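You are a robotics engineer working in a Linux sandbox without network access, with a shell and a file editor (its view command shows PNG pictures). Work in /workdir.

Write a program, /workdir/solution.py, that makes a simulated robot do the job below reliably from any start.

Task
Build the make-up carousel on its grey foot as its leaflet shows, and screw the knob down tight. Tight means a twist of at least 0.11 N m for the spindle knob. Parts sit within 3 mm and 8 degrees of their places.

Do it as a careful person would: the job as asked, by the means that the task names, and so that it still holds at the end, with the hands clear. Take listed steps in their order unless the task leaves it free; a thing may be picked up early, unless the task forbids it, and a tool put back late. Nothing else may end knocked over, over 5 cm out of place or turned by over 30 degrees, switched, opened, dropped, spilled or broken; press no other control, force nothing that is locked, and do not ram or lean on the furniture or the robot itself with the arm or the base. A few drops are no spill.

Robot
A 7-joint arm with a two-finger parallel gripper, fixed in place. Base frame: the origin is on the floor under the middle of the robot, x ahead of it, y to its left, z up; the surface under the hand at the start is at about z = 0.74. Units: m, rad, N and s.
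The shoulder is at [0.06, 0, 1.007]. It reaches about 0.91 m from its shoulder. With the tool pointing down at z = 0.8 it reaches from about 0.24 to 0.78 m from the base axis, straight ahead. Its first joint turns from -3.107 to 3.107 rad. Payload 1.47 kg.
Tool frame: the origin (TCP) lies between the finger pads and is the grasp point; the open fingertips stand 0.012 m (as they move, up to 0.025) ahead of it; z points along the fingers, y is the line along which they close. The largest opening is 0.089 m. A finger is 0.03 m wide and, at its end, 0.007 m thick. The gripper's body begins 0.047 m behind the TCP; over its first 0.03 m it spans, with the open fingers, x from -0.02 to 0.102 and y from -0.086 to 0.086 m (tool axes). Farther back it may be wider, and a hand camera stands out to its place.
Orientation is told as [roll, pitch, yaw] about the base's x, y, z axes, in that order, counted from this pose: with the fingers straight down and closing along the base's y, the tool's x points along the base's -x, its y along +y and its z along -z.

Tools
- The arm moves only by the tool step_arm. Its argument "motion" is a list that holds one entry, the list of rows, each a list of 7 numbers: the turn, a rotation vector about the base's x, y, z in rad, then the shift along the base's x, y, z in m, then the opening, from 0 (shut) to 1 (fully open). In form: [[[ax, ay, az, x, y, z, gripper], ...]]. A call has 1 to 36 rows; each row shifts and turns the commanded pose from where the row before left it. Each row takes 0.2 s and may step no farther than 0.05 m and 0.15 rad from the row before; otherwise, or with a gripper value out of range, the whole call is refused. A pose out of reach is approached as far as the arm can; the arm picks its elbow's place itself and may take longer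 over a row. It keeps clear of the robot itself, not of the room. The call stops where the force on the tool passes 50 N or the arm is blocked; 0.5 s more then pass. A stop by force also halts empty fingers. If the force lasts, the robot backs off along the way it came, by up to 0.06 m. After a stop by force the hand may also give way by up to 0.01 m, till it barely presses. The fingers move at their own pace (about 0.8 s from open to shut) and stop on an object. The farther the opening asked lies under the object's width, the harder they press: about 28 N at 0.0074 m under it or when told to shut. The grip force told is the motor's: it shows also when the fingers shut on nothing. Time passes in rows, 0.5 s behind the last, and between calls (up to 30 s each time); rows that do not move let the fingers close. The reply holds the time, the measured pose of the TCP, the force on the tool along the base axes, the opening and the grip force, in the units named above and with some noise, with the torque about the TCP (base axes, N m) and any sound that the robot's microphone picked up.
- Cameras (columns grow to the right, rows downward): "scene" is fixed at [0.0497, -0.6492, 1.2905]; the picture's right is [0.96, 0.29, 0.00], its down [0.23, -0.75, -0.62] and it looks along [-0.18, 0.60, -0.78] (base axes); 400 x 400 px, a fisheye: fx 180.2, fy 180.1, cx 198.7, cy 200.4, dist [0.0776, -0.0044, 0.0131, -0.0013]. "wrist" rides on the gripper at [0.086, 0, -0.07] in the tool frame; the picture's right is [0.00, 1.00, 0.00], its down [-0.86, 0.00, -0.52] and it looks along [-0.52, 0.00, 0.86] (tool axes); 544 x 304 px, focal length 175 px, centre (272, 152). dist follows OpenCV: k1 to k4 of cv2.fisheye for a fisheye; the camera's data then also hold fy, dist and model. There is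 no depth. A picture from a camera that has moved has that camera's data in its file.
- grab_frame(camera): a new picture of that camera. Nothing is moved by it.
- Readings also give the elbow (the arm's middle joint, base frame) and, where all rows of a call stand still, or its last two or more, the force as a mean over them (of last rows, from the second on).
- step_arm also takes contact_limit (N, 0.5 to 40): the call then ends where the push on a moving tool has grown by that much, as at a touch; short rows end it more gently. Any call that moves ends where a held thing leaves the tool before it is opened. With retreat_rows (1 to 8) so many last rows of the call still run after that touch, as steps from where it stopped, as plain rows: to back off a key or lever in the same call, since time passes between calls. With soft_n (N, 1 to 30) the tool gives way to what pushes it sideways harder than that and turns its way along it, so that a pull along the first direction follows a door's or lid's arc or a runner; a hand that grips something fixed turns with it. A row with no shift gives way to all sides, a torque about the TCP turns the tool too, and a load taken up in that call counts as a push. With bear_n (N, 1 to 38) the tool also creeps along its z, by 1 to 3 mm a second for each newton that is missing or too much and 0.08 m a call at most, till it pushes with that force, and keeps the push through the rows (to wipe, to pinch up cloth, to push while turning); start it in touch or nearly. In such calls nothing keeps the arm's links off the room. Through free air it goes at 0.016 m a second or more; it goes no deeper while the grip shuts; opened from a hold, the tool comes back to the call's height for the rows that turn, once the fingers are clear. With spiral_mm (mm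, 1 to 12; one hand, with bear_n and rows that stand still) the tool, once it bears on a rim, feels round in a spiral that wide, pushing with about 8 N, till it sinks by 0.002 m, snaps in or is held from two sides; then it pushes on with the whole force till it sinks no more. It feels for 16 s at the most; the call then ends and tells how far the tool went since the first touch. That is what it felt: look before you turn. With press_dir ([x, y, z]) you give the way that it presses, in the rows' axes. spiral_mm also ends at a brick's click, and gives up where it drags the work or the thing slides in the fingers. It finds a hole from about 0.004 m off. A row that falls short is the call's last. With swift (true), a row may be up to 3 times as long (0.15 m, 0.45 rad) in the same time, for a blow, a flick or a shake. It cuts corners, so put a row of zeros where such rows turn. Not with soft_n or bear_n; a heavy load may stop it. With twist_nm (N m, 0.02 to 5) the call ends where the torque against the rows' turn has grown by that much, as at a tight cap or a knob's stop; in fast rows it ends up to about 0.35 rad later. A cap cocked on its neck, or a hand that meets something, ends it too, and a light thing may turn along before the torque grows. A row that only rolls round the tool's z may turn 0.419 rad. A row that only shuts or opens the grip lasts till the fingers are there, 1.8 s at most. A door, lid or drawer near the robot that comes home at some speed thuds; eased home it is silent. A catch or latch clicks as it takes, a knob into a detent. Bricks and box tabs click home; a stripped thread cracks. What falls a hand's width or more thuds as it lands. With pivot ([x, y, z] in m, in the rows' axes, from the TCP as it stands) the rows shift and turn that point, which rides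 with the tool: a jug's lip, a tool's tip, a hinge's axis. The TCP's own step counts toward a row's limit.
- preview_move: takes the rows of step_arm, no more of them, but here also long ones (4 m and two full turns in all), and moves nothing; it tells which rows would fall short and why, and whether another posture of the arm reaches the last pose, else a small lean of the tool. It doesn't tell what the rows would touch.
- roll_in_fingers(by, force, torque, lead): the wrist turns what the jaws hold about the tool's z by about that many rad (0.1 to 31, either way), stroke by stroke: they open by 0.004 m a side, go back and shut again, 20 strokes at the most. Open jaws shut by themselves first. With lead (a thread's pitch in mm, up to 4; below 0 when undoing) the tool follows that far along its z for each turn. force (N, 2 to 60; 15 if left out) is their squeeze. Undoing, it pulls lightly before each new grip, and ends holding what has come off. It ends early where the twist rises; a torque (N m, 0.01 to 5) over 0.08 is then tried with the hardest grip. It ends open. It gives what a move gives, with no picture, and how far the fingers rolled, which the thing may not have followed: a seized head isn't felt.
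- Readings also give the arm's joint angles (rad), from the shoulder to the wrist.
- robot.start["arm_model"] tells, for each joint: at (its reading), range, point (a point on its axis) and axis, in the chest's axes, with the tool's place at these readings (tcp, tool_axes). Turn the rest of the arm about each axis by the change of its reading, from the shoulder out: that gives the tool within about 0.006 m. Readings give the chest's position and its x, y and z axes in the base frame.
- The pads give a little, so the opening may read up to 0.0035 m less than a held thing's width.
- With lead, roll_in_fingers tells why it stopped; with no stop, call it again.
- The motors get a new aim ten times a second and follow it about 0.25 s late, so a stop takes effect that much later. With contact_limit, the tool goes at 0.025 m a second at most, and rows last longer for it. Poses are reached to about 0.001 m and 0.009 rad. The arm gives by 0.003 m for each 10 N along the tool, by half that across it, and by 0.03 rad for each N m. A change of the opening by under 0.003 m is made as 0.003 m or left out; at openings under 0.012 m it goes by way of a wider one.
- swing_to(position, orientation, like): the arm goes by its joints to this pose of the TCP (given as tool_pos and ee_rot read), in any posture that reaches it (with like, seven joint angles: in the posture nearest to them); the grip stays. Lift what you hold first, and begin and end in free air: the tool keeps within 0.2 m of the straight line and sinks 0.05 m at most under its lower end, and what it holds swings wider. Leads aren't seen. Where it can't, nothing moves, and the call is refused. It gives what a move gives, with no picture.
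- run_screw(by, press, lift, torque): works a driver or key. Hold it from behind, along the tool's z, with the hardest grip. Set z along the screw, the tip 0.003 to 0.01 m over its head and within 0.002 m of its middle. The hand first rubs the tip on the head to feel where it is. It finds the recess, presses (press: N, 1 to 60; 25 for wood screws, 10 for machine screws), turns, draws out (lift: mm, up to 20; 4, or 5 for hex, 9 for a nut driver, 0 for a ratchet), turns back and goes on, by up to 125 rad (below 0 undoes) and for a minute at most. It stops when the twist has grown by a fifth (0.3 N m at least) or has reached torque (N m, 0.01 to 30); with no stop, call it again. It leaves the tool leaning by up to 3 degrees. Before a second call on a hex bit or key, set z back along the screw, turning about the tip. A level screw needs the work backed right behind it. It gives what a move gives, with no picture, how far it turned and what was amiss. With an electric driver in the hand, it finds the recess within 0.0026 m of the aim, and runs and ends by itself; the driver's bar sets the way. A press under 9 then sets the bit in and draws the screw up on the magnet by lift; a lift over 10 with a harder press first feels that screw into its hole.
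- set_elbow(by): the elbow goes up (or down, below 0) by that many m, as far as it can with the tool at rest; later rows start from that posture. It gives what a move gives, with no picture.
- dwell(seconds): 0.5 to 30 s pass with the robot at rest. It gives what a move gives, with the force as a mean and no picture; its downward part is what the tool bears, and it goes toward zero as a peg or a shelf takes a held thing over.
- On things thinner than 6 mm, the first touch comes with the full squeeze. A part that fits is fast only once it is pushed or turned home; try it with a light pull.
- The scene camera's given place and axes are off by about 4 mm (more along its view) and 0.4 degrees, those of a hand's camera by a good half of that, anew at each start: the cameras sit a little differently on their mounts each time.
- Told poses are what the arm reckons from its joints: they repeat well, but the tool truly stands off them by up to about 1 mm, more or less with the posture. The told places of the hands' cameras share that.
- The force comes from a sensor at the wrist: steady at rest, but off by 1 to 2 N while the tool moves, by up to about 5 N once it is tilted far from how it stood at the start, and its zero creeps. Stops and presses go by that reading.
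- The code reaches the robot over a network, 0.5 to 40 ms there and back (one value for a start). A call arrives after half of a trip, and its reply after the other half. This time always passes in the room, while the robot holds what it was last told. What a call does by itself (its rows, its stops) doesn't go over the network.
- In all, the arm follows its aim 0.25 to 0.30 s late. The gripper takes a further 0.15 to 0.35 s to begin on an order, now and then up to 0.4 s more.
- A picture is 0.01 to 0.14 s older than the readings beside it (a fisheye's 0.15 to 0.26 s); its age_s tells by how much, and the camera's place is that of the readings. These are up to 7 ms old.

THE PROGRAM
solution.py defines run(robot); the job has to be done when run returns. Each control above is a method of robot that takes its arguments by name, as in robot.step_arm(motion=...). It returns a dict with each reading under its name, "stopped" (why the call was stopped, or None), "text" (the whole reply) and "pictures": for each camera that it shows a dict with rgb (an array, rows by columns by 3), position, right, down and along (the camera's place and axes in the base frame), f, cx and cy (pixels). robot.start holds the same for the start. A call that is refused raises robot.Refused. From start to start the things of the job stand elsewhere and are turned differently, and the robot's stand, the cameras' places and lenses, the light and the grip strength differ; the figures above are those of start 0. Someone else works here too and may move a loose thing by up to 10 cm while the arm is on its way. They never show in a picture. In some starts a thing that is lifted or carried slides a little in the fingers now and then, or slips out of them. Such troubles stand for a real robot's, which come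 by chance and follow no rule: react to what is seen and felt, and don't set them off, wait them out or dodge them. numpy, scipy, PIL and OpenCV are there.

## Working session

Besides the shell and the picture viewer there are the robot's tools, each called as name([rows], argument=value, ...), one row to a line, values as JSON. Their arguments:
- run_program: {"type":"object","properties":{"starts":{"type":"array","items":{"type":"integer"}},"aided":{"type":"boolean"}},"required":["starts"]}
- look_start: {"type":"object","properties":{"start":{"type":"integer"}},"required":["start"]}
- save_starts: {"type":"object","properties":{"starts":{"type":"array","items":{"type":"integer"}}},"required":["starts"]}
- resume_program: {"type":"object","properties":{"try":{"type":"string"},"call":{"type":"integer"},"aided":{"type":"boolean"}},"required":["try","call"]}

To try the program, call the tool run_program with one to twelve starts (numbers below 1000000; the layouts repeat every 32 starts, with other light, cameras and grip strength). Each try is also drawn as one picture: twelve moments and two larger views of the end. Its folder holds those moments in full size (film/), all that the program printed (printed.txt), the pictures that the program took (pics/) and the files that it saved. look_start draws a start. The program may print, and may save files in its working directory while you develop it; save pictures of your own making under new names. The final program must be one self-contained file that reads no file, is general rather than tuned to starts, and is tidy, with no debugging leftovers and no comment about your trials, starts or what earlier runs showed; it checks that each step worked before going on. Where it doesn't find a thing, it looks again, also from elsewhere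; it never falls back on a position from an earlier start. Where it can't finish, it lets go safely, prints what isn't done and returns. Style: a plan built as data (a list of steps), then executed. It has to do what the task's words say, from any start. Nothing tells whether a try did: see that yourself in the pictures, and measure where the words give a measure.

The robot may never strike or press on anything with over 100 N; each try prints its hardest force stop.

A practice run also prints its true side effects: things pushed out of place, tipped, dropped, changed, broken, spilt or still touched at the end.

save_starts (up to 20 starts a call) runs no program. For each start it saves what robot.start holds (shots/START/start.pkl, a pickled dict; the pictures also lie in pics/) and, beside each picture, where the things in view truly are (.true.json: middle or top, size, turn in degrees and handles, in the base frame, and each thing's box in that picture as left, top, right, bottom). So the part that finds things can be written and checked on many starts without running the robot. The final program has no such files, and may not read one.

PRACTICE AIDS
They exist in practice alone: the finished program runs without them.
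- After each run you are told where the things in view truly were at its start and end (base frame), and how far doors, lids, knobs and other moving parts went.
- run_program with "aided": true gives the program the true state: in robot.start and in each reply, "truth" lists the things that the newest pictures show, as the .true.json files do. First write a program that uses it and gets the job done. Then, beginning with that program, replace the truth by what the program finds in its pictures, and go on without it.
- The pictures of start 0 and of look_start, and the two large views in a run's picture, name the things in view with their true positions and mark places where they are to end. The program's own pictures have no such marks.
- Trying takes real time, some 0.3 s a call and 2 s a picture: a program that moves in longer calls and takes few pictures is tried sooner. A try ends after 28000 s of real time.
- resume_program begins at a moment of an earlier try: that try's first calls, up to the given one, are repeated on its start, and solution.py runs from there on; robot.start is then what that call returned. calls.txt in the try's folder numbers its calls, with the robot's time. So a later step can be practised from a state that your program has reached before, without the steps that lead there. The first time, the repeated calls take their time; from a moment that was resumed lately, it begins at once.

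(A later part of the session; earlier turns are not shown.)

```bash
cd /workdir && cat src/c_shapes.py src/f1_grasp.py
```

```text
# ---------------------------------------------------------------- the shapes of the parts and of the hand

def ring(radius, z, middle=(0, 0)):
    count = int(np.clip(2.2 * radius, 16, 120))
    angles = np.arange(count) * 2 * np.pi / count
    c, s, zero = np.cos(angles), np.sin(angles), np.zeros(count)
    return np.c_[middle[0] + radius * c, middle[1] + radius * s, zero + z, -s, c, zero]


def stroke(a, b):
    a, b = np.array(a, float), np.array(b, float)
    length = np.linalg.norm(b - a)
    steps = np.linspace(1.5, length - 1.5, int(max(3, length / 2.5)))[:, None]
    return np.c_[a + steps * unit(b - a), np.tile(unit(b - a), (len(steps), 1))]


def repeated(count, edges, first=0.0):
    spins = [spin(first + k * 2 * np.pi / count) for k in range(count)]
    return [np.c_[edge[:, :3] @ R.T, edge[:, 3:] @ R.T] for R in spins for edge in edges]


def tube(points, inner, outer, low, high):
    radius = np.hypot(points[..., 0], points[..., 1])
    return (radius >= inner) & (radius < outer) & (points[..., 2] > low) & (points[..., 2] < high)


def folded(points, count, first=0.0):
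    """Points turned into the sector about +x of a shape with count equal sectors."""
    angle = wrap(np.arctan2(points[..., 1], points[..., 0]) - first, 2 * np.pi / count)
    radius = np.hypot(points[..., 0], points[..., 1])
    return np.stack([radius * np.cos(angle), radius * np.sin(angle), points[..., 2]], -1)


DIRECTIONS = np.array([np.cos(rise) * toward(side) + np.sin(rise) * UP for rise in (-1.5, -0.6, -0.05, 0.05, 0.6, 1.5) for side in 0.1 + np.arange(20) * np.pi / 10])


class Shape:
    """A part's solid, its sharp edges (point and tangent) and its round walls (radius, low, high)."""

    def __init__(self, name, material, radius, height, order, solid, edges, walls=()):
        self.name, self.material, self.radius, self.height = name, material, radius, height
        self.order, self.solid, self.walls = order, solid, walls
        self.edges = np.vstack(edges) if edges else np.zeros((0, 6))
        span = np.arange(-radius + 0.5, radius, 2.0)
        lattice = np.stack(np.meshgrid(span, span, np.arange(0.5, height, 2.0)), -1)
        filled = solid(lattice)
        self.cloud = lattice[filled & ~ndimage.binary_erosion(filled)]
        points = np.vstack([self.cloud, self.edges[:, :3]])
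        self.corners = points[np.unique((points @ DIRECTIONS.T).argmax(0))]

    def outline(self, eye):
        """All edges that may show from the point eye, in the shape's axes."""
        edges = [self.edges]
        for radius, low, high in self.walls:
            spread = np.arccos(min(1.0, radius / max(np.hypot(eye[0], eye[1]), 1e-6)))
            for side in (bearing(eye) - spread, bearing(eye) + spread):
                edges.append(stroke(radius * toward(side) + low * UP, radius * toward(side) + high * UP))
        return np.vstack(edges)


class Sphere(Shape):
    def outline(self, eye):
        middle = self.radius * UP
        R = turn(swing_between(UP, unit(eye - middle)))
        circle = ring(self.radius, 0.0)
        return np.c_[circle[:, :3] @ R.T + middle, circle[:, 3:] @ R.T]


@dataclass(eq=False)
class Thing:
    shape: Shape
    pose: Pose

    def carried_by(self, pose):
        return Thing(self.shape, pose @ self.pose)

    @property
    def middle(self):
        return self.pose(self.shape.height / 2 * UP)

    @property
    def points(self):
        return self.pose(self.shape.cloud)

    @property
    def heights(self):
        """The heights of its lowest and its highest point."""
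        heights = self.pose(self.shape.corners)[:, 2]
        return heights.min(), heights.max()


def inside(shape, points):
    near = (np.abs(points[..., :2]).max(-1) < shape.radius) & (points[..., 2] > 0) & (points[..., 2] < shape.height)
    near[near] = shape.solid(points[near])
    return near


PLATE, SEAT_TOP, SEAT_CIRCLE, SPINDLE_STEP, SPINDLE_TOP = 9.0, 20.0, 48.0, 134.0, 144.0
DISH_FLOOR, COLUMN_SHOULDER, GROOVE_ROOT, DECK_FLOOR, HOLE_CIRCLE, CUP_STEP = 3.8, 85.2, 9.0, 4.9, 44.0, 20.0
DIVIDER_OUTLINE = np.array([(-35.8, 0), (35.7, 0), (35.7, 32.8), (21.3, 52.1), (4, 59.6), (-35.8, 59.7)], float)

FOOT = Shape(
    "foot", "pale", 70.0, SPINDLE_TOP, 6,
    lambda P: (tube(P, 0, 70, 0, PLATE) | tube(P, 0, 5, 0, SPINDLE_STEP) | tube(P, 0, 4, 0, SPINDLE_TOP)
               | tube(folded(P, 6) - [SEAT_CIRCLE, 0, 0], 9.4, 11.2, 0, SEAT_TOP)),
    [ring(70.1, PLATE), ring(69.8, 1.8)] + repeated(6, [ring(r, z, (SEAT_CIRCLE, 0)) for r, z in ((9.4, 20.6), (11.2, 19.6))]),
    [(5, PLATE, SPINDLE_STEP), (4, SPINDLE_STEP, SPINDLE_TOP)])
BALL = Sphere("ball", "steel", 8.0, 16.0, 0, lambda P: np.linalg.norm(P - 8 * UP, axis=-1) < 8, [])
DISH = Shape(
    "dish", "green", 85.0, 24.0, 0,
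    lambda P: tube(P, 5.3, 85, 0, DISH_FLOOR) | tube(P, 82, 85, 0, 24),
    [ring(85, 23.6), ring(82, 23.6), ring(82.1, DISH_FLOOR), ring(84.6, 1.3), ring(5.2, DISH_FLOOR), ring(5.5, 0.3)])
COLUMN = Shape(
    "column", "pale", 20.0, 91.0, 4,
    lambda P: ((tube(P, 5.3, 20, 0, COLUMN_SHOULDER) & ((np.abs(P[..., :2]).min(-1) > 2.2) | tube(P, 0, GROOVE_ROOT, 0, 91)))
               | (tube(P, 5.3, 20, 0, 91) & (np.abs(P[..., :2]).max(-1) < 8.5))),
    [edge[np.abs(edge[:, :2]).min(1) > 3.5] for edge in (ring(20, COLUMN_SHOULDER), ring(20, 0))] + [ring(5.3, 91)]
    + repeated(4, [stroke((8.5, -8.5, 91), (8.5, 8.5, 91))]
               + [stroke((GROOVE_ROOT, y, COLUMN_SHOULDER), (20, y, COLUMN_SHOULDER)) for y in (-2.2, 2.2)]
               + [stroke((19.9, y, 0), (19.9, y, COLUMN_SHOULDER)) for y in (-2.2, 2.2)]),
    [(20, 0, COLUMN_SHOULDER)])
DIVIDER = Shape(
    "divider", "pale", 36.0, 60.0, 1,
    lambda P: ((np.abs(P[..., 0]) < 36) & (np.abs(P[..., 1]) < 2) & (P[..., 2] > 0)
               & (P[..., 2] < np.interp(P[..., 0], *DIVIDER_OUTLINE[:1:-1].T))),
    [stroke((a[0], y, a[1]), (b[0], y, b[1])) for a, b in zip(DIVIDER_OUTLINE, np.roll(DIVIDER_OUTLINE, -1, 0)) for y in (-2, 2)]
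    + [stroke((x, -2.5, z), (x, 2.5, z)) for x, z in DIVIDER_OUTLINE])
DECK = Shape(
    "deck", "green", 70.0, 16.0, 4,
    lambda P: (tube(P, 66.3, 69.5, 0, 16)
               | (tube(P, 0, 69.5, 0, DECK_FLOOR) & (np.abs(P[..., :2]).max(-1) > 8.8)
                  & ~tube(folded(P, 4, np.pi / 4) - [HOLE_CIRCLE, 0, 0], 0, 17, 0, 16))),
    [ring(69.5, 15.7), ring(66.3, 15.9), ring(66.4, DECK_FLOOR), ring(69.3, 0.3)]
    + repeated(4, [ring(16.85, z, (HOLE_CIRCLE, 0)) for z in (0.3, DECK_FLOOR)], np.pi / 4)
    + repeated(4, [stroke((8.8, -8.8, z), (8.8, 8.8, z)) for z in (0, DECK_FLOOR)]))
COLLAR = Shape(
    "collar", "black", 13.7, 10.0, 0, lambda P: tube(P, 5.9, 13.7, 0, 9.6),
    [ring(13.7, 9.6), ring(13.6, 0.2), ring(6, 9.8)], [(13.7, 0, 9.6)])
KNOB = Shape(
    "knob", "brass", 15.0, 27.0, 0,
    lambda P: tube(P, 0, 8, 0, 10) | tube(P, 0, np.minimum(14.8, 39 - P[..., 2]), 10, 27),
    [ring(12, 26.9), ring(14.8, 23.7), ring(14.6, 10.7), ring(8.4, 0)], [(14.8, 10, 24), (8, 0, 10)])
CUP = Shape(
    "cup", "pink", 19.2, 45.0, 0,
    lambda P: tube(P, 13 * (P[..., 2] > 3), 14.5 + 0.09 * P[..., 2], 0, CUP_STEP + 2) | tube(P, 16.5, 19.1, CUP_STEP, 44.7),
    [ring(19.2, 44.5), ring(16.6, 44.8), ring(19.1, CUP_STEP), ring(14.5, 0.5)], [(19.1, CUP_STEP, 45)])
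FINGERS = Shape(  # wide open, counted from 20 mm behind the TCP
    "fingers", "black", 60.0, 32.0, 0,
    lambda P: (np.abs(P[..., 0] - 0.6) < 14.4) & (np.abs(np.abs(P[..., 1]) - 48.2) < 3.8) & (P[..., 2] < 30.9),
    [stroke(np.multiply(a, (1, side, 1)), np.multiply(b, (1, side, 1))) for side in (-1, 1) for a, b in (
        ((15, 45.5, 31), (15, 52, 31)), ((11, 44.4, 30.7), (-12, 44.4, 30.7)), ((-13.8, 44.4, 30), (-13.8, 44.4, 10)), ((15, 52, 30), (15, 52, 14)))])


def fingertip(opening):
    """How far the fingertips stand ahead of the TCP; they swing on links 55 mm long."""
    return np.sqrt(55.0 ** 2 - (opening / 2 - 9) ** 2) - 30.0


def hand_blocks(opening):
    """The hand as blocks in the tool's axes, each between two rectangles (x0, x1, y0, y1, z)."""
    pad, tip = opening / 2, fingertip(opening)
    knuckle = 58 + 0.32 * opening
    finger = [(-15, 15, pad, pad + 7, tip), (-15, 15, pad, pad + 9, tip - 28), (-16, 16, pad + 1, pad + 16, tip - 42),
              (-18, 18, pad + 2, pad + 33, tip - 56), (-18, 18, pad, knuckle, tip - 65), (-20, 20, 10, knuckle, -80)]
    mirrored = [(x0, x1, -y1, -y0, z) for x0, x1, y0, y1, z in finger]
    body = [(-20, 20, -30, 30, -46), (-28, 28, -56, 56, -76), (-28, 28, -56, 56, -102), (-42, 42, -52, 52, -112), (-48, 48, -48, 48, -290)]
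    plug = [(-58, -20, -22, 22, -78), (-58, -20, -22, 22, -130)]
    camera = [(84, 102, -22, 22, -62), (68, 110, -22, 22, -76), (68, 110, -22, 22, -104), (30, 110, -22, 22, -112), (30, 110, -22, 22, -130)]
    return [pair for chain in (finger, mirrored, body, plug, camera) for pair in zip(chain, chain[1:])]


def block_points(block, spacing):
    """Points on the faces of a block; its corners alone where the spacing is wide."""
    a, b = np.array(block, float)
    sizes = np.array([max(a[1] - a[0], b[1] - b[0]), max(a[3] - a[2], b[3] - b[2]), abs(a[4] - b[4])])
    steps = np.stack(np.meshgrid(*[np.linspace(0, 1, int(np.ceil(size / spacing)) + 1) for size in sizes]), -1).reshape(-1, 3)
    u, v, w = steps[((steps == 0) | (steps == 1)).any(1)].T
    x0, x1, y0, y1, z = (a + w[:, None] * (b - a)).T
    return np.c_[x0 + u * (x1 - x0), y0 + v * (y1 - y0), z]


# ---------------------------------------------------------------- choosing poses for the hand

class Grip(NamedTuple):
    width: float  # of what lies between the pads
    play: float  # how much wider the jaws stand on the way in
    squeeze: float  # how much narrower they are told to shut
    level: float  # the height of the gripped spot on the part
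    depth: float  # how far the fingertips reach below that spot
    rim: float = 0.0  # the radius of the wall, for parts that are taken by their wall


GRIPS = {
    BALL: Grip(16, 14, 9, 8, 6), DISH: Grip(3, 15, 3, 16, 9, 83.5), COLUMN: Grip(39, 18, 9, 73, 15),
    DIVIDER: Grip(4, 14, 4, 48, 12), DECK: Grip(3, 14, 3, 12, 5, 67.9), COLLAR: Grip(27.5, 16, 9, 6, 4.2),
    KNOB: Grip(29.6, 16, 9, 18, 8), CUP: Grip(38, 16, 9, 36, 11)}
LENGTHWISE, CROSSWISE = Grip(71.5, 13, 9, 28, 8), Grip(59.7, 14, 9, 30, 8)  # for a divider that lies flat
HEADINGS = np.arange(24) * np.pi / 12
STRAIGHT = [(0.0, slide) for slide in (0, -9, 9)]  # ways to take a part: the pitch and the slide
STYLES = STRAIGHT + [(pitch, 0) for pitch in np.radians([-12, 12, -24, 24, -36, 36, -46, 46, -56])] + [(0.8, 8), (-0.8, -8)]
MARGINS, CRAMPED = (-6, -2, 2, 4, 8, 12, 18), (np.inf, 24.0, 15.0, 8.0, 3.0, 1.0, 0.3, 0.0)
CARRY_HEIGHT, LOOK_HEIGHT, CLEARANCE, MOST_ROLL, MOST_LEAN = 175.0, 130.0, 28.0, 0.6, 1.05
MOST_AZIMUTH = 1.75  # farther back, the arm comes near the mast of its stand


def grip_of(held):
    """The grip for a part that is given in the tool's axes."""
    return (LENGTHWISE, GRIPS[DIVIDER], CROSSWISE)[np.abs(held.pose.R[1]).argmax()] if held.shape is DIVIDER else GRIPS[held.shape]


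def uphill(across):
    """The steepest direction in the plane of pads that close along across."""
    return unit(UP - across[2] * across + 1e-9)


def pinches(thing):
    """The ways to pinch a thing: the grip, the spot between the pads and the line along which they close."""
    grip, pose = GRIPS[thing.shape], thing.pose
    if thing.shape is DIVIDER:
        for side in (1, -1):
            yield grip, thing.middle + (grip.level - DIVIDER.height / 2) * uphill(pose.R[:, 1]), side * pose.R[:, 1]
            if abs(pose.R[2, 1]) > 0.4:
                yield LENGTHWISE, pose(LENGTHWISE.level * UP), side * pose.R[:, 0]
                yield CROSSWISE, pose([-8, 0, CROSSWISE.level]), side * pose.R[:, 2]
    elif pose.tilt < 1 or not grip.rim:
        level_line = bearing(pose.R[2]) + np.pi / 2 if pose.tilt > 0.01 else 0.0
        for across in np.array([pose.R @ toward(level_line + heading) for heading in HEADINGS]):
            for side in (-1, 1) if grip.rim else (0,):
                yield grip, pose(grip.level * UP) + side * grip.rim * across, across


def grasps(thing, pitch, slide=0.0):
    """The tool poses that take the thing with the fingers swung by pitch and slid sideways along their pads."""
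    sine, lowest = abs(np.sin(pitch)), max(TABLE, thing.heights[0])
    for grip, spot, across in pinches(thing):
        if abs(across[2]) < MOST_ROLL:
            depth = min(grip.depth, spot[2] - lowest - 0.7)
            inset = min(15.0, max(depth, 0.0) / max(2 * sine, 1e-6))
            pad = [np.sign(pitch) * (15 - inset), 0, fingertip(grip.width) - (depth - inset * sine) / np.cos(pitch)]
            R = np.c_[np.cross(uphill(across), across), across, -uphill(across)] @ turn([0, -pitch, 0])
            yield Pose(spot - R @ pad + slide * (2.2 if grip is GRIPS[DIVIDER] else 1) * R[:, 0], R)


def resting_poses(places, upright, held):
    """The poses in which a held part can be put down at the places, standing or else lying."""
    rest, shape = Pose(), held.shape
    if not upright:
        axis = held.pose.R[:, 0 if grip_of(held) is CROSSWISE else 2]
        askew = np.arctan2(axis[0], -axis[2])
        tipped = held.carried_by(Pose(R=hand_axes(0.0, np.copysign(np.pi / 2, askew) - askew)))
        rest = tipped.pose.shifted(-np.r_[tipped.middle[:2], tipped.heights[0]])
    hand = (rest @ held.pose.inverse())(hand_points(grip_of(held).width))
    fall = 2.0 if upright and shape.height > shape.radius else 12.0  # allowed where the fingertips reach the table first
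    rest = rest.raised(np.clip(1.0 - hand[:, 2].min(), 0, fall))
    return [standing(place, yaw) @ rest for place in places for yaw in HEADINGS]


def fingertips_on(point):
    """The tool poses in which the shut fingers touch the point from above."""
    for heading in HEADINGS:
        for pitch, roll in ((0, 0), (0.2, 0), (0.4, 0), (-0.2, 0), (0, 0.3), (0, -0.3)):
            R = hand_axes(heading, pitch, roll)
            yield Pose(point - R @ [-15 * np.sign(R[2, 0].round(3)), -7 * np.sign(R[2, 1].round(3)), fingertip(0.0)], R)


@lru_cache
def hand_points(*openings):
    blocks = {block for opening in openings for block in hand_blocks(opening)}
    return np.vstack([block_points(block, 5.0 if block[1][4] > -150 else 10.0) for block in blocks])


def forearm_points(pose):
    wrist = Posture(pose).wrist
    along = unit(SHOULDER - wrist)
    across = unit(np.cross(along, UP))
    distance, angle = [values.reshape(-1, 1) for values in np.meshgrid(np.arange(-50, 250, 10.0), np.linspace(-1.5, 1.5, 17))]
    return wrist + distance * along + 62 * (np.sin(angle) * across - np.cos(angle) * UP)


class Room:
    """How high all that stands on the table is, widened by each of the margins; below zero, what is only roughly known shrinks."""

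    def __init__(self, grid, ground, things, bad_poses):
        self.grid, self.bad_poses, known = grid, bad_poses, np.zeros_like(ground)
        for thing in things:
            points = thing.points
            np.maximum.at(known, grid.cells(points), points[:, 2] + 1 - TABLE)
        self.widened = [cv2.dilate(np.maximum(ground, known), disc(round(margin / grid.cell))) if margin > 0
                        else np.maximum(cv2.erode(ground, disc(round(-margin / grid.cell))) + margin, known) for margin in MARGINS]

    def gap(self, points):
        """By how many of the margins the points stay clear."""
        cells, above = self.grid.cells(points), points[:, 2] - TABLE
        return sum(bool((heights[cells] < above).all()) for heights in self.widened)

    def is_roomy(self, pose):
        """Whether the open hand can stand there, well clear of everything."""
        return Posture(pose).allowed(5) and self.gap(np.vstack([pose(hand_points(FULL_OPENING)), forearm_points(pose)])) == len(MARGINS)

    def lifted(self, way, points, floor):
        """The way, raised till the points (in the tool's axes) pass well over everything and no lower than floor; it never dips."""
        needs = []
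        for pose in way:
            moved = np.vstack([pose(points), forearm_points(pose)])
            needs.append(pose.p[2] + (np.maximum(self.widened[-1][self.grid.cells(moved)] + CLEARANCE, floor) + TABLE - moved[:, 2]).max())
        needs = ndimage.maximum_filter1d(needs, 3)
        needs[0], needs[-1] = max(needs[0], way[0].p[2]), max(needs[-1], way[-1].p[2])
        heights = np.minimum(np.maximum.accumulate(needs), np.maximum.accumulate(needs[::-1])[::-1])
        return [pose.at_height(z) for pose, z in zip(way, heights)]

    def cost(self, pose, hand, top):
        """How awkward it is for the hand to come straight down to the pose from the height top."""
        low, high = Posture(pose), Posture(pose.at_height(top))
        if not (low.allowed(0) and high.allowed(0)) or -pose.R[2, 2] < np.cos(MOST_LEAN):
            return np.inf
        cramped = CRAMPED[self.gap(np.vstack([pose(hand), forearm_points(pose)]))]
        failed = sum(np.linalg.norm(bad.p - pose.p) < 40 and np.trace(bad.R.T @ pose.R) > 2.7 for bad in self.bad_poses)
        strained = (0.15 * abs(low.hand_roll) + 3 * max(0.0, abs(low.hand_roll) - 2.6) + 2 * max(0.0, abs(low.forearm_roll) - 1)
                    + 0.1 * max(0.0, 15 - min(low.spare, high.spare)) + 10 * max(0.0, abs(azimuth(pose.p)) - MOST_AZIMUTH))
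        return cramped + strained + 5 * failed + 8 * abs(pose.R[2, 1])

    def grasp_cost(self, tool, grip):
        return self.cost(tool, hand_points(grip.width, grip.width + grip.play), max(tool.p[2] + LOOK_HEIGHT, TABLE + 200))

    def seat_costs(self, held, seats):
        """How awkward it is to bring a held part down to each of the seats, which are poses of the part."""
        width, back = grip_of(held).width, held.pose.inverse()
        hand = hand_points(width, width + 8)
        return np.array([self.cost(seat @ back, hand, TABLE + CARRY_HEIGHT + (seat @ back).p[2] - seat.p[2]) for seat in seats])

    def righting_cost(self, lying):
        """How awkward it is to take a lying part with the hand leaning toward its top, so that it can then be stood up."""
        tools = [tool for pitch in (-0.8, 0.8) for tool in grasps(lying, pitch) if tool.R[:, 2] @ lying.pose.R[:, 2] < -0.6]
        return min([50.0] + [self.grasp_cost(tool, grip_of(lying.carried_by(tool.inverse()))) for tool in tools])
```

```bash
cd /workdir && cat src/f2_scene.py
```

```text
# ---------------------------------------------------------------- what is known of the table

KIT = {DISH: 1, DECK: 1, CUP: 4, COLUMN: 1, DIVIDER: 4, COLLAR: 1, KNOB: 1, BALL: 6}
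LIKELY = {FOOT: 0.6, DISH: 0.62, DECK: 0.35, CUP: 0.45, COLUMN: 0.42, DIVIDER: 0.3, COLLAR: 0.3, KNOB: 0.3, BALL: 0.25}


def round_the_axis(radius, z, degrees):
    return [Pose(R=spin(angle)) @ Pose([radius, 0, z]) for angle in np.radians(degrees)]


def yaw_turns(yaws):
    return [yaw * UP for yaw in yaws]


def nearest(views, point, count):
    shown = [view for view in views if view.shows(view.project(point[None])[0]).all()] or views
    return sorted(shown, key=lambda view: apart(view.pose.p, point))[:count]


def glint_at(view, ball):
    """How clearly the view shows the glint of a steel ball there."""
    pixels, depth = view.project(ball.middle[None])
    offsets = 5 * view.focal / depth[0] * (np.argwhere(disc(4)) / 4 - 1)
    return float(view.pick(view.image(Colour.glint), pixels + offsets).max())


def hidden(thing, view, others):
    """Whether much of the thing is out of view or behind the others."""
    points = thing.points[::1 + len(thing.shape.cloud) // 100]
    offsets = points - view.pose.p
    met = [depths(view.pose.p, unit(offsets), other) < np.linalg.norm(offsets, axis=1) for other in others]
    if met and np.any(met, 0).mean() > (0.25 if thing.shape is BALL else 0.6):
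        return True
    return view.shows(view.project(points)[0]).mean() < (0.7 if thing.shape is BALL else 0.25)


class Scene:
    def __init__(self):
        self.carousel = None  # the pose of the foot; once the column is on, it turns with the column
        self.built = [Thing(FOOT, Pose())]  # in the carousel's axes
        self.loose = []
        self.lost = None  # a part that has gone astray, as it was last known
        self.mistakes, self.missed = [], []  # things that a close look did not find, and those that a passing look did not
        self.bad_poses = []  # tool poses that did not work
        self.grid = self.table = self.ground = self.fixtures = None  # ground and fixtures: the heights of all else, now and at first

    def has(self, shape):
        return sum(thing.shape is shape for thing in self.built)

    def in_seat(self, step):
        return next((thing for thing in self.built if thing.shape is step.shape and apart(thing.pose.p, step.seat.p) < 5), None)

    def turn_carousel_to(self, yaw):
        """Turns the carousel's axes, while all that is built stays where it is."""
        change = Pose(R=spin(yaw - self.carousel.yaw))
        self.carousel, self.built = self.carousel @ change, [thing.carried_by(change.inverse()) for thing in self.built]

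    def placed(self):
        """The parts of the carousel that may show."""
        return [thing.carried_by(self.carousel) for thing in self.built if thing.shape is not BALL or not self.has(DISH)]

    def things(self):
        return self.loose + self.placed()

    def missing(self, shape):
        return KIT[shape] - sum(thing.shape is shape for thing in self.loose + self.built)

    def neighbours(self, thing):
        """What may hide edges of a thing or show beside them."""
        return [other for other in self.things() if other is not thing and apart(other.pose.p, thing.pose.p) < 130]

    def room(self, but=None, more=()):
        return Room(self.grid, self.ground, [thing for thing in self.things() if thing is not but] + list(more), self.bad_poses)

    def on_table(self, grid):
        return self.table[self.grid.cells(grid.places)]

    def gone(self, thing, view):
        """Whether the view shows the bare table where the thing should be."""
        wood, material = view.share(thing, Colour.wood), view.share(thing, MAY_BE[thing.shape.material])
        if wood is None:
            return False
        bare = min(wood, 1.05 - material) > 0.27 if thing.shape in (*PLATES, CUP) else wood - 4 * material > 0.5
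        others = [other for other in self.things() if apart(other.pose.p, thing.pose.p) > 15 and thing.shape not in PLATES]
        return bare and not hidden(thing, view, others)

    def moved(self, views):
        """The things that one of the views misses, but for those that were missed before and then found in their place."""
        return [thing for thing in self.loose + self.placed()[:1] if thing not in self.missed and any(self.gone(thing, view) for view in views)]

    def update(self, views):
        """Takes the table, the carousel, the loose parts and all else that is in the way from views of the whole table."""
        self.grid = self.grid or Grid(self.carousel.p, 720, 2.0)
        coarse = Grid(self.grid.corner + 720, 720, 4.0)
        cells = coarse.cells(self.grid.places)
        self.table = table_top(coarse, views)[cells]
        heights = obstacle_heights(coarse, views)[cells] * self.table
        self.loose = [thing for thing in self.loose if not any(self.gone(thing, view) for view in views)]
        self.find_carousel(views)
        self.find_parts(views, cv2.erode(heights, disc(6)) < 200)
        for thing in self.things():
            spread = self.grid.distances_from(thing) < (22 if thing.shape is DIVIDER else 10)
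            before = RACK_TOP * (thing.shape is DIVIDER) if self.ground is None else np.minimum(self.ground[spread], RACK_TOP)
            heights[spread] = np.minimum(heights[spread], before)
        self.ground = cv2.morphologyEx(cv2.morphologyEx(heights, cv2.MORPH_CLOSE, disc(4)), cv2.MORPH_OPEN, disc(2))
        self.fixtures = self.ground if self.fixtures is None else np.minimum(self.fixtures, self.ground)

    def find_carousel(self, views, others=()):
        """Looks for the carousel about its last place, by the colour of its uppermost plate and then by its edges."""
        plate, before = [thing for thing in self.built if thing.shape in PLATES][-1], self.carousel
        grid, views = Grid(before.p, 250, 2.5), nearest(views, before.p, 4)
        score = likeness(grid, views, plate.shape, self.on_table(grid), plate.pose.p[2])[0] * (grid.distances(before.p) < 125)
        found = []
        for start, span, yaws in ((before, 5, 0.06 * np.arange(-2, 3)), (standing(grid.best(score), before.yaw), 12, 0.07 * np.arange(-8, 9))):
            self.carousel = start
            found.append((self.fit_carousel(views, span, yaws, others), self.carousel))
        self.carousel = max(found, key=lambda option: option[0])[1]

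    def fit_carousel(self, views, span, yaws, others=()):
        """Brings the carousel's pose up to date; tells what share of its edges the views confirm."""
        self.carousel = search(views, self.placed(), span, yaw_turns(yaws), others) @ self.carousel
        (move,), (support,) = fit(views, [self.placed()], (2, 2, 1e-3, 1e-5, 1e-5, 0.05), others, REACHES[2:])
        self.carousel = move @ self.carousel
        return support

    def find_parts(self, views, allowed):
        grid = Grid(self.carousel.p, 720, 2.5)
        allowed = allowed[self.grid.cells(grid.places)] * (grid.distances(SHOULDER) < 930)
        for shape in filter(self.missing, KIT):
            score, yaws = likeness(grid, views, shape, self.on_table(grid))
            new = []
            for _ in range(self.missing(shape)):
                free = self.unclaimed(grid, score * allowed, shape)
                if free.max() > LIKELY[shape]:
                    new.append(Thing(shape, standing(grid.best(free), yaws.flat[free.argmax()], TABLE + RACK_FLOOR * (shape is DIVIDER))))
                    self.loose.append(new[-1])
            way = sum(thing.pose.R[:, 0] for thing in new)
            for thing in new if shape is not BALL else ():
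                span, yaws_to_try = 9, np.arange(15) * np.pi / 30 if shape.order == 4 else (0, -0.1, 0.1)[:1 + 2 * shape.order]
                if shape is DIVIDER and thing.pose.R[:, 0] @ way < 0:  # all stand the same way round in their rack
                    thing.pose, span = thing.pose @ Pose(R=spin(np.pi)), 28
                thing.pose = self.fitted(thing, nearest(views, thing.pose.p, 4), span, yaws_to_try)[0]

    def unclaimed(self, grid, score, shape):
        """The score without the places that other things take up, and lowered where it has misled before."""
        score = score.copy()
        for thing in self.things():
            if DIVIDER in (shape, thing.shape):
                score[grid.distances_from(thing) < (20 if shape is DIVIDER else shape.radius + 6)] = 0
            else:
                score[grid.distances(thing.middle) < shape.radius + thing.shape.radius - 4] = 0
        for thing in self.mistakes:
            score[grid.distances(thing.pose.p) < 12] *= 0.6 if thing.shape is shape else 1
        return score

    def fitted(self, thing, views, span, yaws=(0,)):
        """The thing's pose within span of where it was, and how well the views confirm it."""
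        if thing.shape is BALL:
            grid = Grid(thing.pose.p, 60, 1.0)
            score = likeness(grid, views, BALL, self.on_table(grid))[0] * (grid.distances(thing.pose.p) < span + 3)
            if thing.pose.p[2] == TABLE and score.max() > 0.35:
                return standing(grid.best(score), thing.pose.yaw), score.max()
            return thing.pose, 0.4 * glint_at(views[-1], thing)
        others = self.neighbours(thing)
        thing = thing.carried_by(search(views, [thing], span, yaw_turns(yaws), others))
        (move,), (support,) = fit(views, [[thing]], others=others, reaches=REACHES[2:])
        return move @ thing.pose, support

    def evidence(self, views, shape):
        """What the views show of a stray part; only pixels with the open table behind them count."""
        gains = []
        for view in views:
            rays = view.rays(np.indices(view.clear.shape)[::-1].reshape(2, -1).T)
            cells = {z: self.grid.cells(view.pose.p + rays * (TABLE + z - view.pose.p[2]) / np.minimum(rays[:, 2:], -0.05)) for z in (0, 30, 60, 100)}
            open_table = self.table[cells[0]] * np.all([self.fixtures[cells[z]] < z + 30 for z in cells], 0)
            gains.append(evidence(view, shape, self.things()) * open_table.reshape(view.clear.shape))
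        return gains

    def stray_spots(self, shape, views, near, reach):
        grid = Grid(near, reach, 4.0)
        allowed = self.on_table(grid) * (grid.distances(near) < reach)
        return likely_spots(grid, views, self.evidence(views, shape), shape, allowed)

    def find_stray(self, shape, views, spot):
        """The part that the close views show near the spot, if any, and the share of its edges that they confirm."""
        gains = self.evidence(views, shape)
        if shape is BALL:
            return locate_ball(views, gains, spot)
        others = [thing for thing in self.things() if apart(thing.middle, spot) < 130 + shape.radius]
        thing, support = locate(views, gains, shape, spot, others)
        if shape is COLLAR and thing.pose.tilt > np.pi / 2:  # it is the same either way up
            thing.pose = thing.pose @ Pose(shape.height * UP, FLIPS[1])
        if thing.pose.tilt < 0.05:
            thing.pose = standing(thing.middle, thing.pose.yaw, thing.pose.p[2])
        if thing.heights[0] < TABLE + 2:
            thing.pose = thing.pose.at_height(TABLE) if thing.pose.tilt == 0 else thing.pose.raised(TABLE - thing.heights[0])
        return thing, support

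    def claim_seats(self, steps, views):
        """Counts a part as built for each of the steps whose seat, thought to be empty, shows one."""
        for step in steps:
            if self.missing(step.shape) and not self.in_seat(step):
                self.built.append(Thing(step.shape, step.seat))
                if not self.seated(self.built[-1], views):
                    self.built.pop()

    def seated(self, part, views):
        """Whether the views show a built part in its seat."""
        *others, part = [thing.carried_by(self.carousel) for thing in sorted(self.built, key=lambda thing: thing is part)]
        if part.shape is BALL:
            glints = [glint_at(view, part) for view in views if not hidden(part, view, others)]
            return bool(glints) and np.mean(glints) > 0.5
        options = []
        for lift in (0, 5, 10, 15)[:2 * len(views) - 1]:
            start = Thing(part.shape, part.pose.raised(lift))
            (move,), (support,) = fit(views, [[start]], (2, 2, 3, 0.05, 0.05, 0.1), others)
            options.append((support, start.carried_by(move)))
        support, seen = max(options, key=lambda option: option[0])
        return support > 0.3 and np.linalg.norm(seen.middle - part.middle) < 2.5 and seen.pose.tilt < 0.07

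    def open_space(self, but=None):
        """For each cell, how far it is from all that stands on the table and from the table's edge."""
        free = (self.ground < 5) * self.table
        for thing in self.things():
            if thing is not but:
                free[self.grid.distances_from(thing) == 0] = 0
        return cv2.distanceTransform(np.uint8(free), cv2.DIST_L2, 3) * self.grid.cell

    def way_out(self, thing):
        """The short shift along the table that gives the thing the most room."""
        space, points = np.minimum(self.open_space(thing), 40), thing.points
        return max((35 * toward(heading) for heading in HEADINGS),
                   key=lambda shift: sum(np.sqrt(space[self.grid.cells(points + share * shift)]).mean() for share in (0.25, 0.5, 1)))

    def free_places(self, shape, near):
        """Places on the open table, well within reach and away from the carousel, the roomiest first."""
        grid, space = self.grid, self.open_space() - shape.radius
        merit = (np.minimum(space, 70) - 0.03 * grid.distances(near) - 0.5 * np.maximum(0, np.abs(grid.distances(SHOULDER) - 540) - 100)
                 - np.maximum(0, 190 + shape.radius - grid.distances(self.carousel.p)) - 1e3 * (space < 10))
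        for _ in range(8):
            place = grid.best(merit)
            merit[grid.distances(place) < 40] = -np.inf
            yield place
```

```bash
cd /workdir && sed -n 1,340p src/g_build.py
```

```text
# ---------------------------------------------------------------- the builder

SURVEY_HEIGHT = 1070.0
THREAD_PITCH = 1.25
CARRY_STRIDE = 22.0
UPRIGHT_REACH = 672.0  # how far from the shoulder a part can be carried with the fingers straight down
ATTEMPTS = 12
AWKWARD = 9.0  # a grasp that costs more is taken only for want of a better one
CONFIRMED = 0.14  # the least share of a thing's edges that a picture must show


def same_shape_turns(shape):
    return HEADINGS[::24 // shape.order] if shape.order else HEADINGS


class Builder:
    def __init__(self, robot):
        self.robot, self.arm, self.scene = robot, Arm(robot), Scene()
        self.held = None  # in the tool's axes
        self.surveys = 0
        self.camera = Camera(self.picture())

    def note(self, *what):
        pass

    # -------- looking

    def picture(self):
        return {**self.arm.reply, "pictures": self.robot.grab_frame(camera="wrist")["pictures"]}

    def look(self):
        return View(self.picture(), self.camera)

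    def in_hand(self):
        return [self.held.carried_by(self.arm.pose)] if self.held else []

    def overview(self, radius, side):
        arm = self.arm
        if arm.aim.p[2] < SURVEY_HEIGHT - 20:
            arm.follow(line(arm.aim, arm.aim.at_height(SURVEY_HEIGHT)))
        for farther in (0, 50, 100):
            lean = np.interp(radius + farther, (380, 580), (0.15, 0.4))
            if arm.swing(polar(radius + farther, side, SURVEY_HEIGHT, hand_axes(side + np.pi, -lean))):
                break
        arm.rest()
        picture = self.picture()
        self.camera.learn_wood(picture["pictures"]["wrist"]["rgb"])
        return picture

    def find_foot(self, step):
        """Looks to one side after the other till the foot shows."""
        first, pictures, grid = azimuth(self.arm.pose.p), [], Grid(SHOULDER, 900, 4.0)
        for radius in (380, 520):
            for side in first + np.radians([0, 30, 60, -30, -60, 90, 120, -90]):
                pictures.append(self.overview(radius, np.clip(side, -2.6, 2.6)))
                score, _ = likeness(grid, [View(picture, self.camera) for picture in pictures], FOOT, np.ones((grid.count,) * 2, np.float32))
                if score.max() > LIKELY[FOOT]:
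                    self.scene.carousel = standing(grid.best(score))
                    return
        raise Trouble("the foot is not to be seen")

    def survey(self):
        """Looks over the table, each time from other places, for the parts and for what is in the way."""
        self.arm.jaws = FULL_OPENING
        middle, wider = azimuth(self.scene.carousel.p) + np.radians((0, 11, -11)[self.surveys % 3]), 1 + 0.15 * (self.surveys % 4 > 1)
        places = [(380, side) for side in (50, 20, -10, -40, -70)] + [(580, side) for side in (-60, -42, -24, -6, 12, 30)]
        pictures = [self.overview(radius, middle + wider * np.radians(side)) for radius, side in places]
        views = [View(picture, self.camera) for picture in pictures]
        if not self.surveys:
            fit(views, [], reaches=(7, 6, 5, 4, 3, 2, 1.5), camera_slack=(3, 3, 3, 1e-6, 1e-6, 1e-6))
        self.surveys += 1
        self.scene.update(views)
        self.note("surveyed", views)
        return views

    def take_stock(self, step):
        """Finds all parts, then learns from the foot, the dish and the deck how the camera sits on its mount."""
        scene, views = self.scene, self.survey()
        if scene.moved(views) or any(map(scene.missing, KIT)):
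            views = self.survey()
        close = []
        for angle in (np.pi, np.pi / 3, 5 * np.pi / 3):
            self.travel(Pose(scene.carousel.p + 190 * UP, hand_axes(azimuth(scene.carousel.p) + angle)))
            close.append(self.look())
            self.check_scene(close[-1])
        if scene.fit_carousel(close, 10, np.arange(12) * np.pi / 36) < CONFIRMED:
            raise Trouble("the foot does not show clearly")
        large = [[Thing(thing.shape, scene.fitted(thing, views, 6)[0])] for thing in scene.loose if thing.shape in (DISH, DECK)]
        (move, *_), support = fit(views + close, [scene.placed()] + large, (3, 3, 0.5, 1e-5, 1e-5, 0.05), reaches=(3, 3, 2.5, 2.5, *REACHES[2:]),
                                  camera_slack=(2.5, 2.5, 2.5, 0.005, 0.005, 0.005))
        scene.carousel = (move @ scene.carousel).at_height(TABLE)
        self.note("carousel", scene.carousel, support[0])

    def look_round(self, point, distance, first=np.pi / 3):
        """Views of the point from three sides, each from about that far or as near as there is room."""
        room, side, views = self.scene.room(), azimuth(point), []
        self.arm.jaws = FULL_OPENING
        for angle in sorted(first + np.arange(3) * 2 * np.pi / 3, reverse=bool(self.arm.twist > np.pi)):
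            axes = [turn(lean * toward(side - np.pi / 2)) @ hand_axes(side + angle) for lean in (0, 0.2, -0.2, 0.4, -0.4, 0.6, 0.8)]
            poses = [Pose(point - (distance + back) * R[:, 2], R) for back in (0, 40, 80, 120) for R in axes]
            for pose in islice((pose for pose in poses if room.is_roomy(pose)), 2):
                try:
                    self.travel(pose)
                except Trouble:
                    continue
                views.append(self.look())
                break
        if len(views) < 2:
            raise Trouble("the camera cannot get there")
        return views

    def seek(self, shape, views, near, reach):
        """Has a close look wherever the views show something like a missing part."""
        best = (None, 0.3)
        for spot in islice(self.scene.stray_spots(shape, views, near, reach), 3):
            with suppress(Trouble):
                found = self.scene.find_stray(shape, self.look_round(spot, 70 + shape.radius, 0.7), spot)
                self.note("stray", *found, spot)
                best = max(best, found, key=lambda option: option[1])
            if best[1] > 0.42:
                break
        if best[0]:
            self.scene.loose.append(best[0])

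    def seek_lost(self):
        """Looks for a part where it went astray; one that fell over the carousel may have gone into a seat by itself."""
        scene, lost = self.scene, self.scene.lost
        if lost and scene.missing(lost.shape):
            steps = [step for step in PLAN if step.shape is lost.shape and step.action is Builder.put_in]
            over_carousel = apart(lost.middle, scene.carousel.p) < 100
            place = scene.carousel(steps[0].seat.p[2] * UP) if over_carousel else np.r_[lost.middle[:2], TABLE + 20]
            views = self.look_round(place, 170)
            if over_carousel:
                scene.find_carousel(views)
                scene.claim_seats(steps, views)
            if scene.missing(lost.shape):
                self.seek(lost.shape, views, place, 170)

    def give_up_on(self, thing, why):
        self.scene.loose.remove(thing)
        self.scene.lost = thing
        raise Trouble(f"the {thing.shape.name} {why}")

    def check_scene(self, view):
        for thing in self.scene.moved([view]):
            self.scene.missed.append(thing)
            raise Trouble(f"the {thing.shape.name} is not where it was")

    def sight(self, thing, views, span):
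        """Measures anew where a loose thing is."""
        scene = self.scene
        if hidden(thing, views[-1], scene.neighbours(thing)):
            return
        pose, support = scene.fitted(thing, views if thing.shape is DIVIDER else views[-1:], span, (0, -0.1, 0.1) if thing.shape.order and span > 4 else (0,))
        self.note("sight", Thing(thing.shape, pose), support)
        doubts = sum(other.shape is thing.shape and apart(other.middle, thing.middle) < 15 for other in scene.mistakes)
        least = CONFIRMED + 0.13 * 0.6 ** doubts * (len(views) > 1 and thing.shape not in (BALL, DIVIDER))  # a toppled part fits a little
        if support < least or scene.gone(Thing(thing.shape, pose), views[-1]):
            scene.mistakes.append(thing)
            self.give_up_on(thing, "is not where it was")
        thing.pose = pose
        self.check_scene(views[-1])

    def measure_carousel(self, view):
        scene, before = self.scene, self.scene.carousel
        support = scene.fit_carousel([view], 3, 0.06 * np.arange(-2, 3), self.in_hand())
        self.note("carousel", scene.carousel, support)
        if support < CONFIRMED or scene.gone(scene.placed()[0], view):
            scene.carousel = before
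            raise Trouble("the carousel is not where it was")

    # -------- moving

    def carried_points(self):
        hand = hand_points(self.arm.jaws)
        return np.vstack([hand, self.held.pose(self.held.shape.cloud[::3])]) if self.held else hand

    def travel(self, goal):
        """Up, over and down to the goal; a part is carried gently and no higher than the way asks for."""
        arm, room, points = self.arm, self.scene.room(), self.carried_points()
        for pull, share in ((None, 1), (0, 1), (100, 1), (0, 0.5), (100, 0.5), (0, 0), (100, 0), (200, 0)):
            corners = [arm.aim, goal]
            if pull is not None:  # a way round, nearer to the shoulder and with less of a lean
                radius = max(260.0, min(apart(pose.p, SHOULDER) for pose in corners) - pull)
                corners[1:1] = [polar(radius, azimuth(pose.p), pose.p[2], turn((share - 1) * heading_and_lean(pose.R)[1]) @ pose.R) for pose in corners]
            way = [arm.aim] + arc(arm.aim, corners[1], arm.twist)
            for here, there in zip(corners[1:], corners[2:]):
                way += arc(here, there, twist(here))
            way = room.lifted(way, points, 0.0 if self.held else CARRY_HEIGHT)
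            if is_passable(way):
                arm.go(line(arm.aim, way[0]), slack=12.0)
                arm.straighten()
                stride = CARRY_STRIDE if self.held else ROW_SHIFT
                arm.go([pose for here, there in zip([arm.aim, *way[1:]], way[1:]) for pose in line(here, there, stride)], slack=12.0)
                arm.straighten()
                return arm.go_straight(goal)
        raise Trouble("there is no clear way")

    # -------- taking a part

    def best_grasp(self, things, seats=None, styles=STYLES, more=()):
        """The cheapest (cost, thing, tool pose) that takes one of the things and, where seats tells them for a hold, also puts it there."""
        best, whole_room = (np.inf, None, None), self.scene.room()
        for thing in things:
            room, far = self.scene.room(thing, more), 0.1 * apart(thing.middle, self.scene.carousel.p) * (thing.shape is DIVIDER and len(things) > 1)
            for pitch, slide in styles:
                unusual, known, options = far + 4 * abs(pitch) * (thing.pose.tilt < 0.3) + 0.5 * (pitch != 0) + 0.3 * abs(slide), {}, []
                if unusual >= best[0]:
                    continue
                for tool in grasps(thing, pitch, slide):
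                    held = thing.carried_by(tool.inverse())
                    options.append((unusual + room.grasp_cost(tool, grip_of(held)), tool, held))
                for cost, tool, held in sorted(options, key=lambda option: option[0]):
                    if cost >= best[0]:
                        break
                    if seats:
                        key = tuple(np.round(np.r_[held.pose.p, held.pose.R[:, 2], held.pose.R[0] * thing.shape.order], 1))
                        if key not in known:
                            known[key] = whole_room.seat_costs(held, seats(held)).min() + 2 * (np.pi - held.pose.tilt) * (thing.pose.tilt >= 0.3)
                        cost += known[key]
                    if cost < best[0]:
                        best = (cost, thing, tool)
        return best

    def take(self, thing, tool):
        """Looks at the thing from high and from low, then grips it with the tool at about that pose and lifts it."""
        arm, scene, shape = self.arm, self.scene, thing.shape
        if tool is None:
            self.give_up_on(thing, "is out of the hand's reach")
        hold, grip = thing.pose.inverse() @ tool, grip_of(thing.carried_by(tool.inverse()))
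        arm.jaws = grip.width + grip.play
        scene.bad_poses.append(tool)
        aside = 60 * tool.R[:, 1] * np.sign(tool.R[:, 1] @ (scene.carousel.p - tool.p)) * (grip is GRIPS[DIVIDER])
        self.travel(self.clear_above(tool.raised(LOOK_HEIGHT).shifted(aside)))
        views = [self.look()]
        self.sight(thing, views, 6 if shape is DIVIDER else 10)
        up = uphill(tool.R[:, 1])
        back = up * (thing.heights[1] + 14 - tool(hand_points(grip.width))[:, 2].min()) / up[2]
        above = (thing.pose @ hold).shifted(back)
        arm.go(line(arm.aim, above.at_height(arm.aim.p[2])) + line(above.at_height(arm.aim.p[2]), above))
        views.append(self.look())
        self.sight(thing, views, 4)
        tool = thing.pose @ hold
        arm.go_straight(tool.shifted(back))
        touched = not arm.feel(tool, 5.0, 3.0)
        if touched: self.note("touched", arm.pose.p[2] - tool.p[2], arm.force, arm.reply["stopped"])
        if arm.pose.p[2] > tool.p[2] + min(grip.depth - 1.2, 5.0):
            self.give_up_on(thing, "is in the way of the fingers")
        if touched:
            arm.go_straight(arm.pose.raised(0.7))
        arm.set_jaws(grip.width - grip.squeeze)
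        scene.loose.remove(thing)
        self.held = thing.carried_by(arm.pose.inverse())
        self.held.pose.p[1] -= 0 if grip.rim else self.held.pose(grip.level * UP)[1]
        self.check_opening()
        if shape is not BALL:
            self.measure_hold(self.look(), scene.neighbours(thing))
        arm.go_straight(arm.aim.raised(20), 7.0)
        self.check_opening()
        scene.bad_poses.pop()

    def clear_above(self, pose):
        room = self.scene.room()
        return next((pose.raised(by) for by in range(0, 100, 20) if room.gap(pose.raised(by)(self.carried_points())) >= len(MARGINS) - 1), pose.raised(100))

    def measure_hold(self, view, others):
        """Finds where the closing fingers have pushed the part, which still stands where it stood."""
        gripped = self.held.carried_by(view.tool)
        slack = (0.3, 0.5, 1e-3, 1e-5, 1e-5, 0.01) if gripped.shape is DIVIDER else (2, 2, 1e-3, 1e-5, 1e-5, 0.05)
        if gripped.shape is not DIVIDER:
            gripped = gripped.carried_by(search([view], [gripped], 3, others=others))
        (move,), (support,) = fit([view], [[gripped]], slack, others, REACHES[2:], Pose(gripped.pose.p, spin(heading_and_lean(view.tool.R)[0])))
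        self.held = gripped.carried_by(view.tool.inverse() @ move)
        self.note("gripped", self.held, support)

    def holds(self):
        return self.arm.opening > 1.2 and -3.0 < self.arm.opening - grip_of(self.held).width < 3.5

    def check_opening(self):
        if not self.holds():
            raise Trouble(f"the {self.held.shape.name} is not in the fingers")

    def check_hold(self, view):
        """Follows the part where it has slid down in the fingers."""
        self.check_opening()
        if self.held.shape not in (BALL, DIVIDER):
            held, lifts = self.held.carried_by(view.tool), np.arange(-18, 4.1, 0.5)
            merits = height_merits(view, held, self.scene.placed(), lifts)
            lift = lifts[merits.argmax()]
            if abs(lift) > 2 and merits.max() > 1.1 * merits[np.abs(lifts) < 1.6].max():
                self.held = held.carried_by(view.tool.inverse() @ Pose(lift * UP))
            self.note("hold", self.held, lift, merits.max(), merits[np.abs(lifts) < 1.6].max())

    def let_go(self):
        grip, self.held = grip_of(self.held), None
        self.open_and_rise(grip)

    def open_and_rise(self, grip):
        self.arm.set_jaws(grip.width + 9)
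        self.arm.go_straight(self.arm.aim.raised(30), 10.0)

    # -------- making room

    def set_down(self):
        """Stands the held part on a free spot of the table; where the hand cannot lean so far, it is laid on its side."""
        arm, scene, held = self.arm, self.scene, self.held
        room, places = scene.room(), list(scene.free_places(held.shape, arm.pose.p))
        for upright in (True, False):
            seats = resting_poses(places, upright, held)
            costs = room.seat_costs(held, seats) + np.linspace(0, 1.5, len(seats))
            if costs.min() < np.inf:
                break
        else:
            raise Trouble(f"there is no room to set the {held.shape.name} down")
        if not upright:
            costs += [room.righting_cost(Thing(held.shape, seat)) if cost < np.inf else 0.0 for seat, cost in zip(seats, costs)]
        seat = seats[costs.argmin()]
        thing, tool = Thing(held.shape, seat.at_height(TABLE) if upright else seat), seat @ held.pose.inverse()
        self.travel(tool.raised(35))
        self.check_opening()
        arm.feel(tool.raised(-6), 3.0)
        self.let_go()
        scene.loose.append(thing)
        self.note("set down", thing)
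        if thing.pose.tilt > 0:
            self.give_up_on(thing, "is only half turned over")
        return thing

    def way_aside(self, thing):
        """The cost and the tool pose of a grasp that lets the part be stood on the open table, or at least be laid there."""
        places = list(self.scene.free_places(thing.shape, thing.pose.p))[::3]
        cost, _, tool = self.best_grasp([thing], partial(resting_poses, places, True))
        if cost > AWKWARD and thing.pose.tilt > 0.3:
            other_cost, _, other_tool = self.best_grasp([thing], partial(resting_poses, places, False))
            if other_cost + 3 < cost:
                return other_cost, other_tool
        return cost, tool
```

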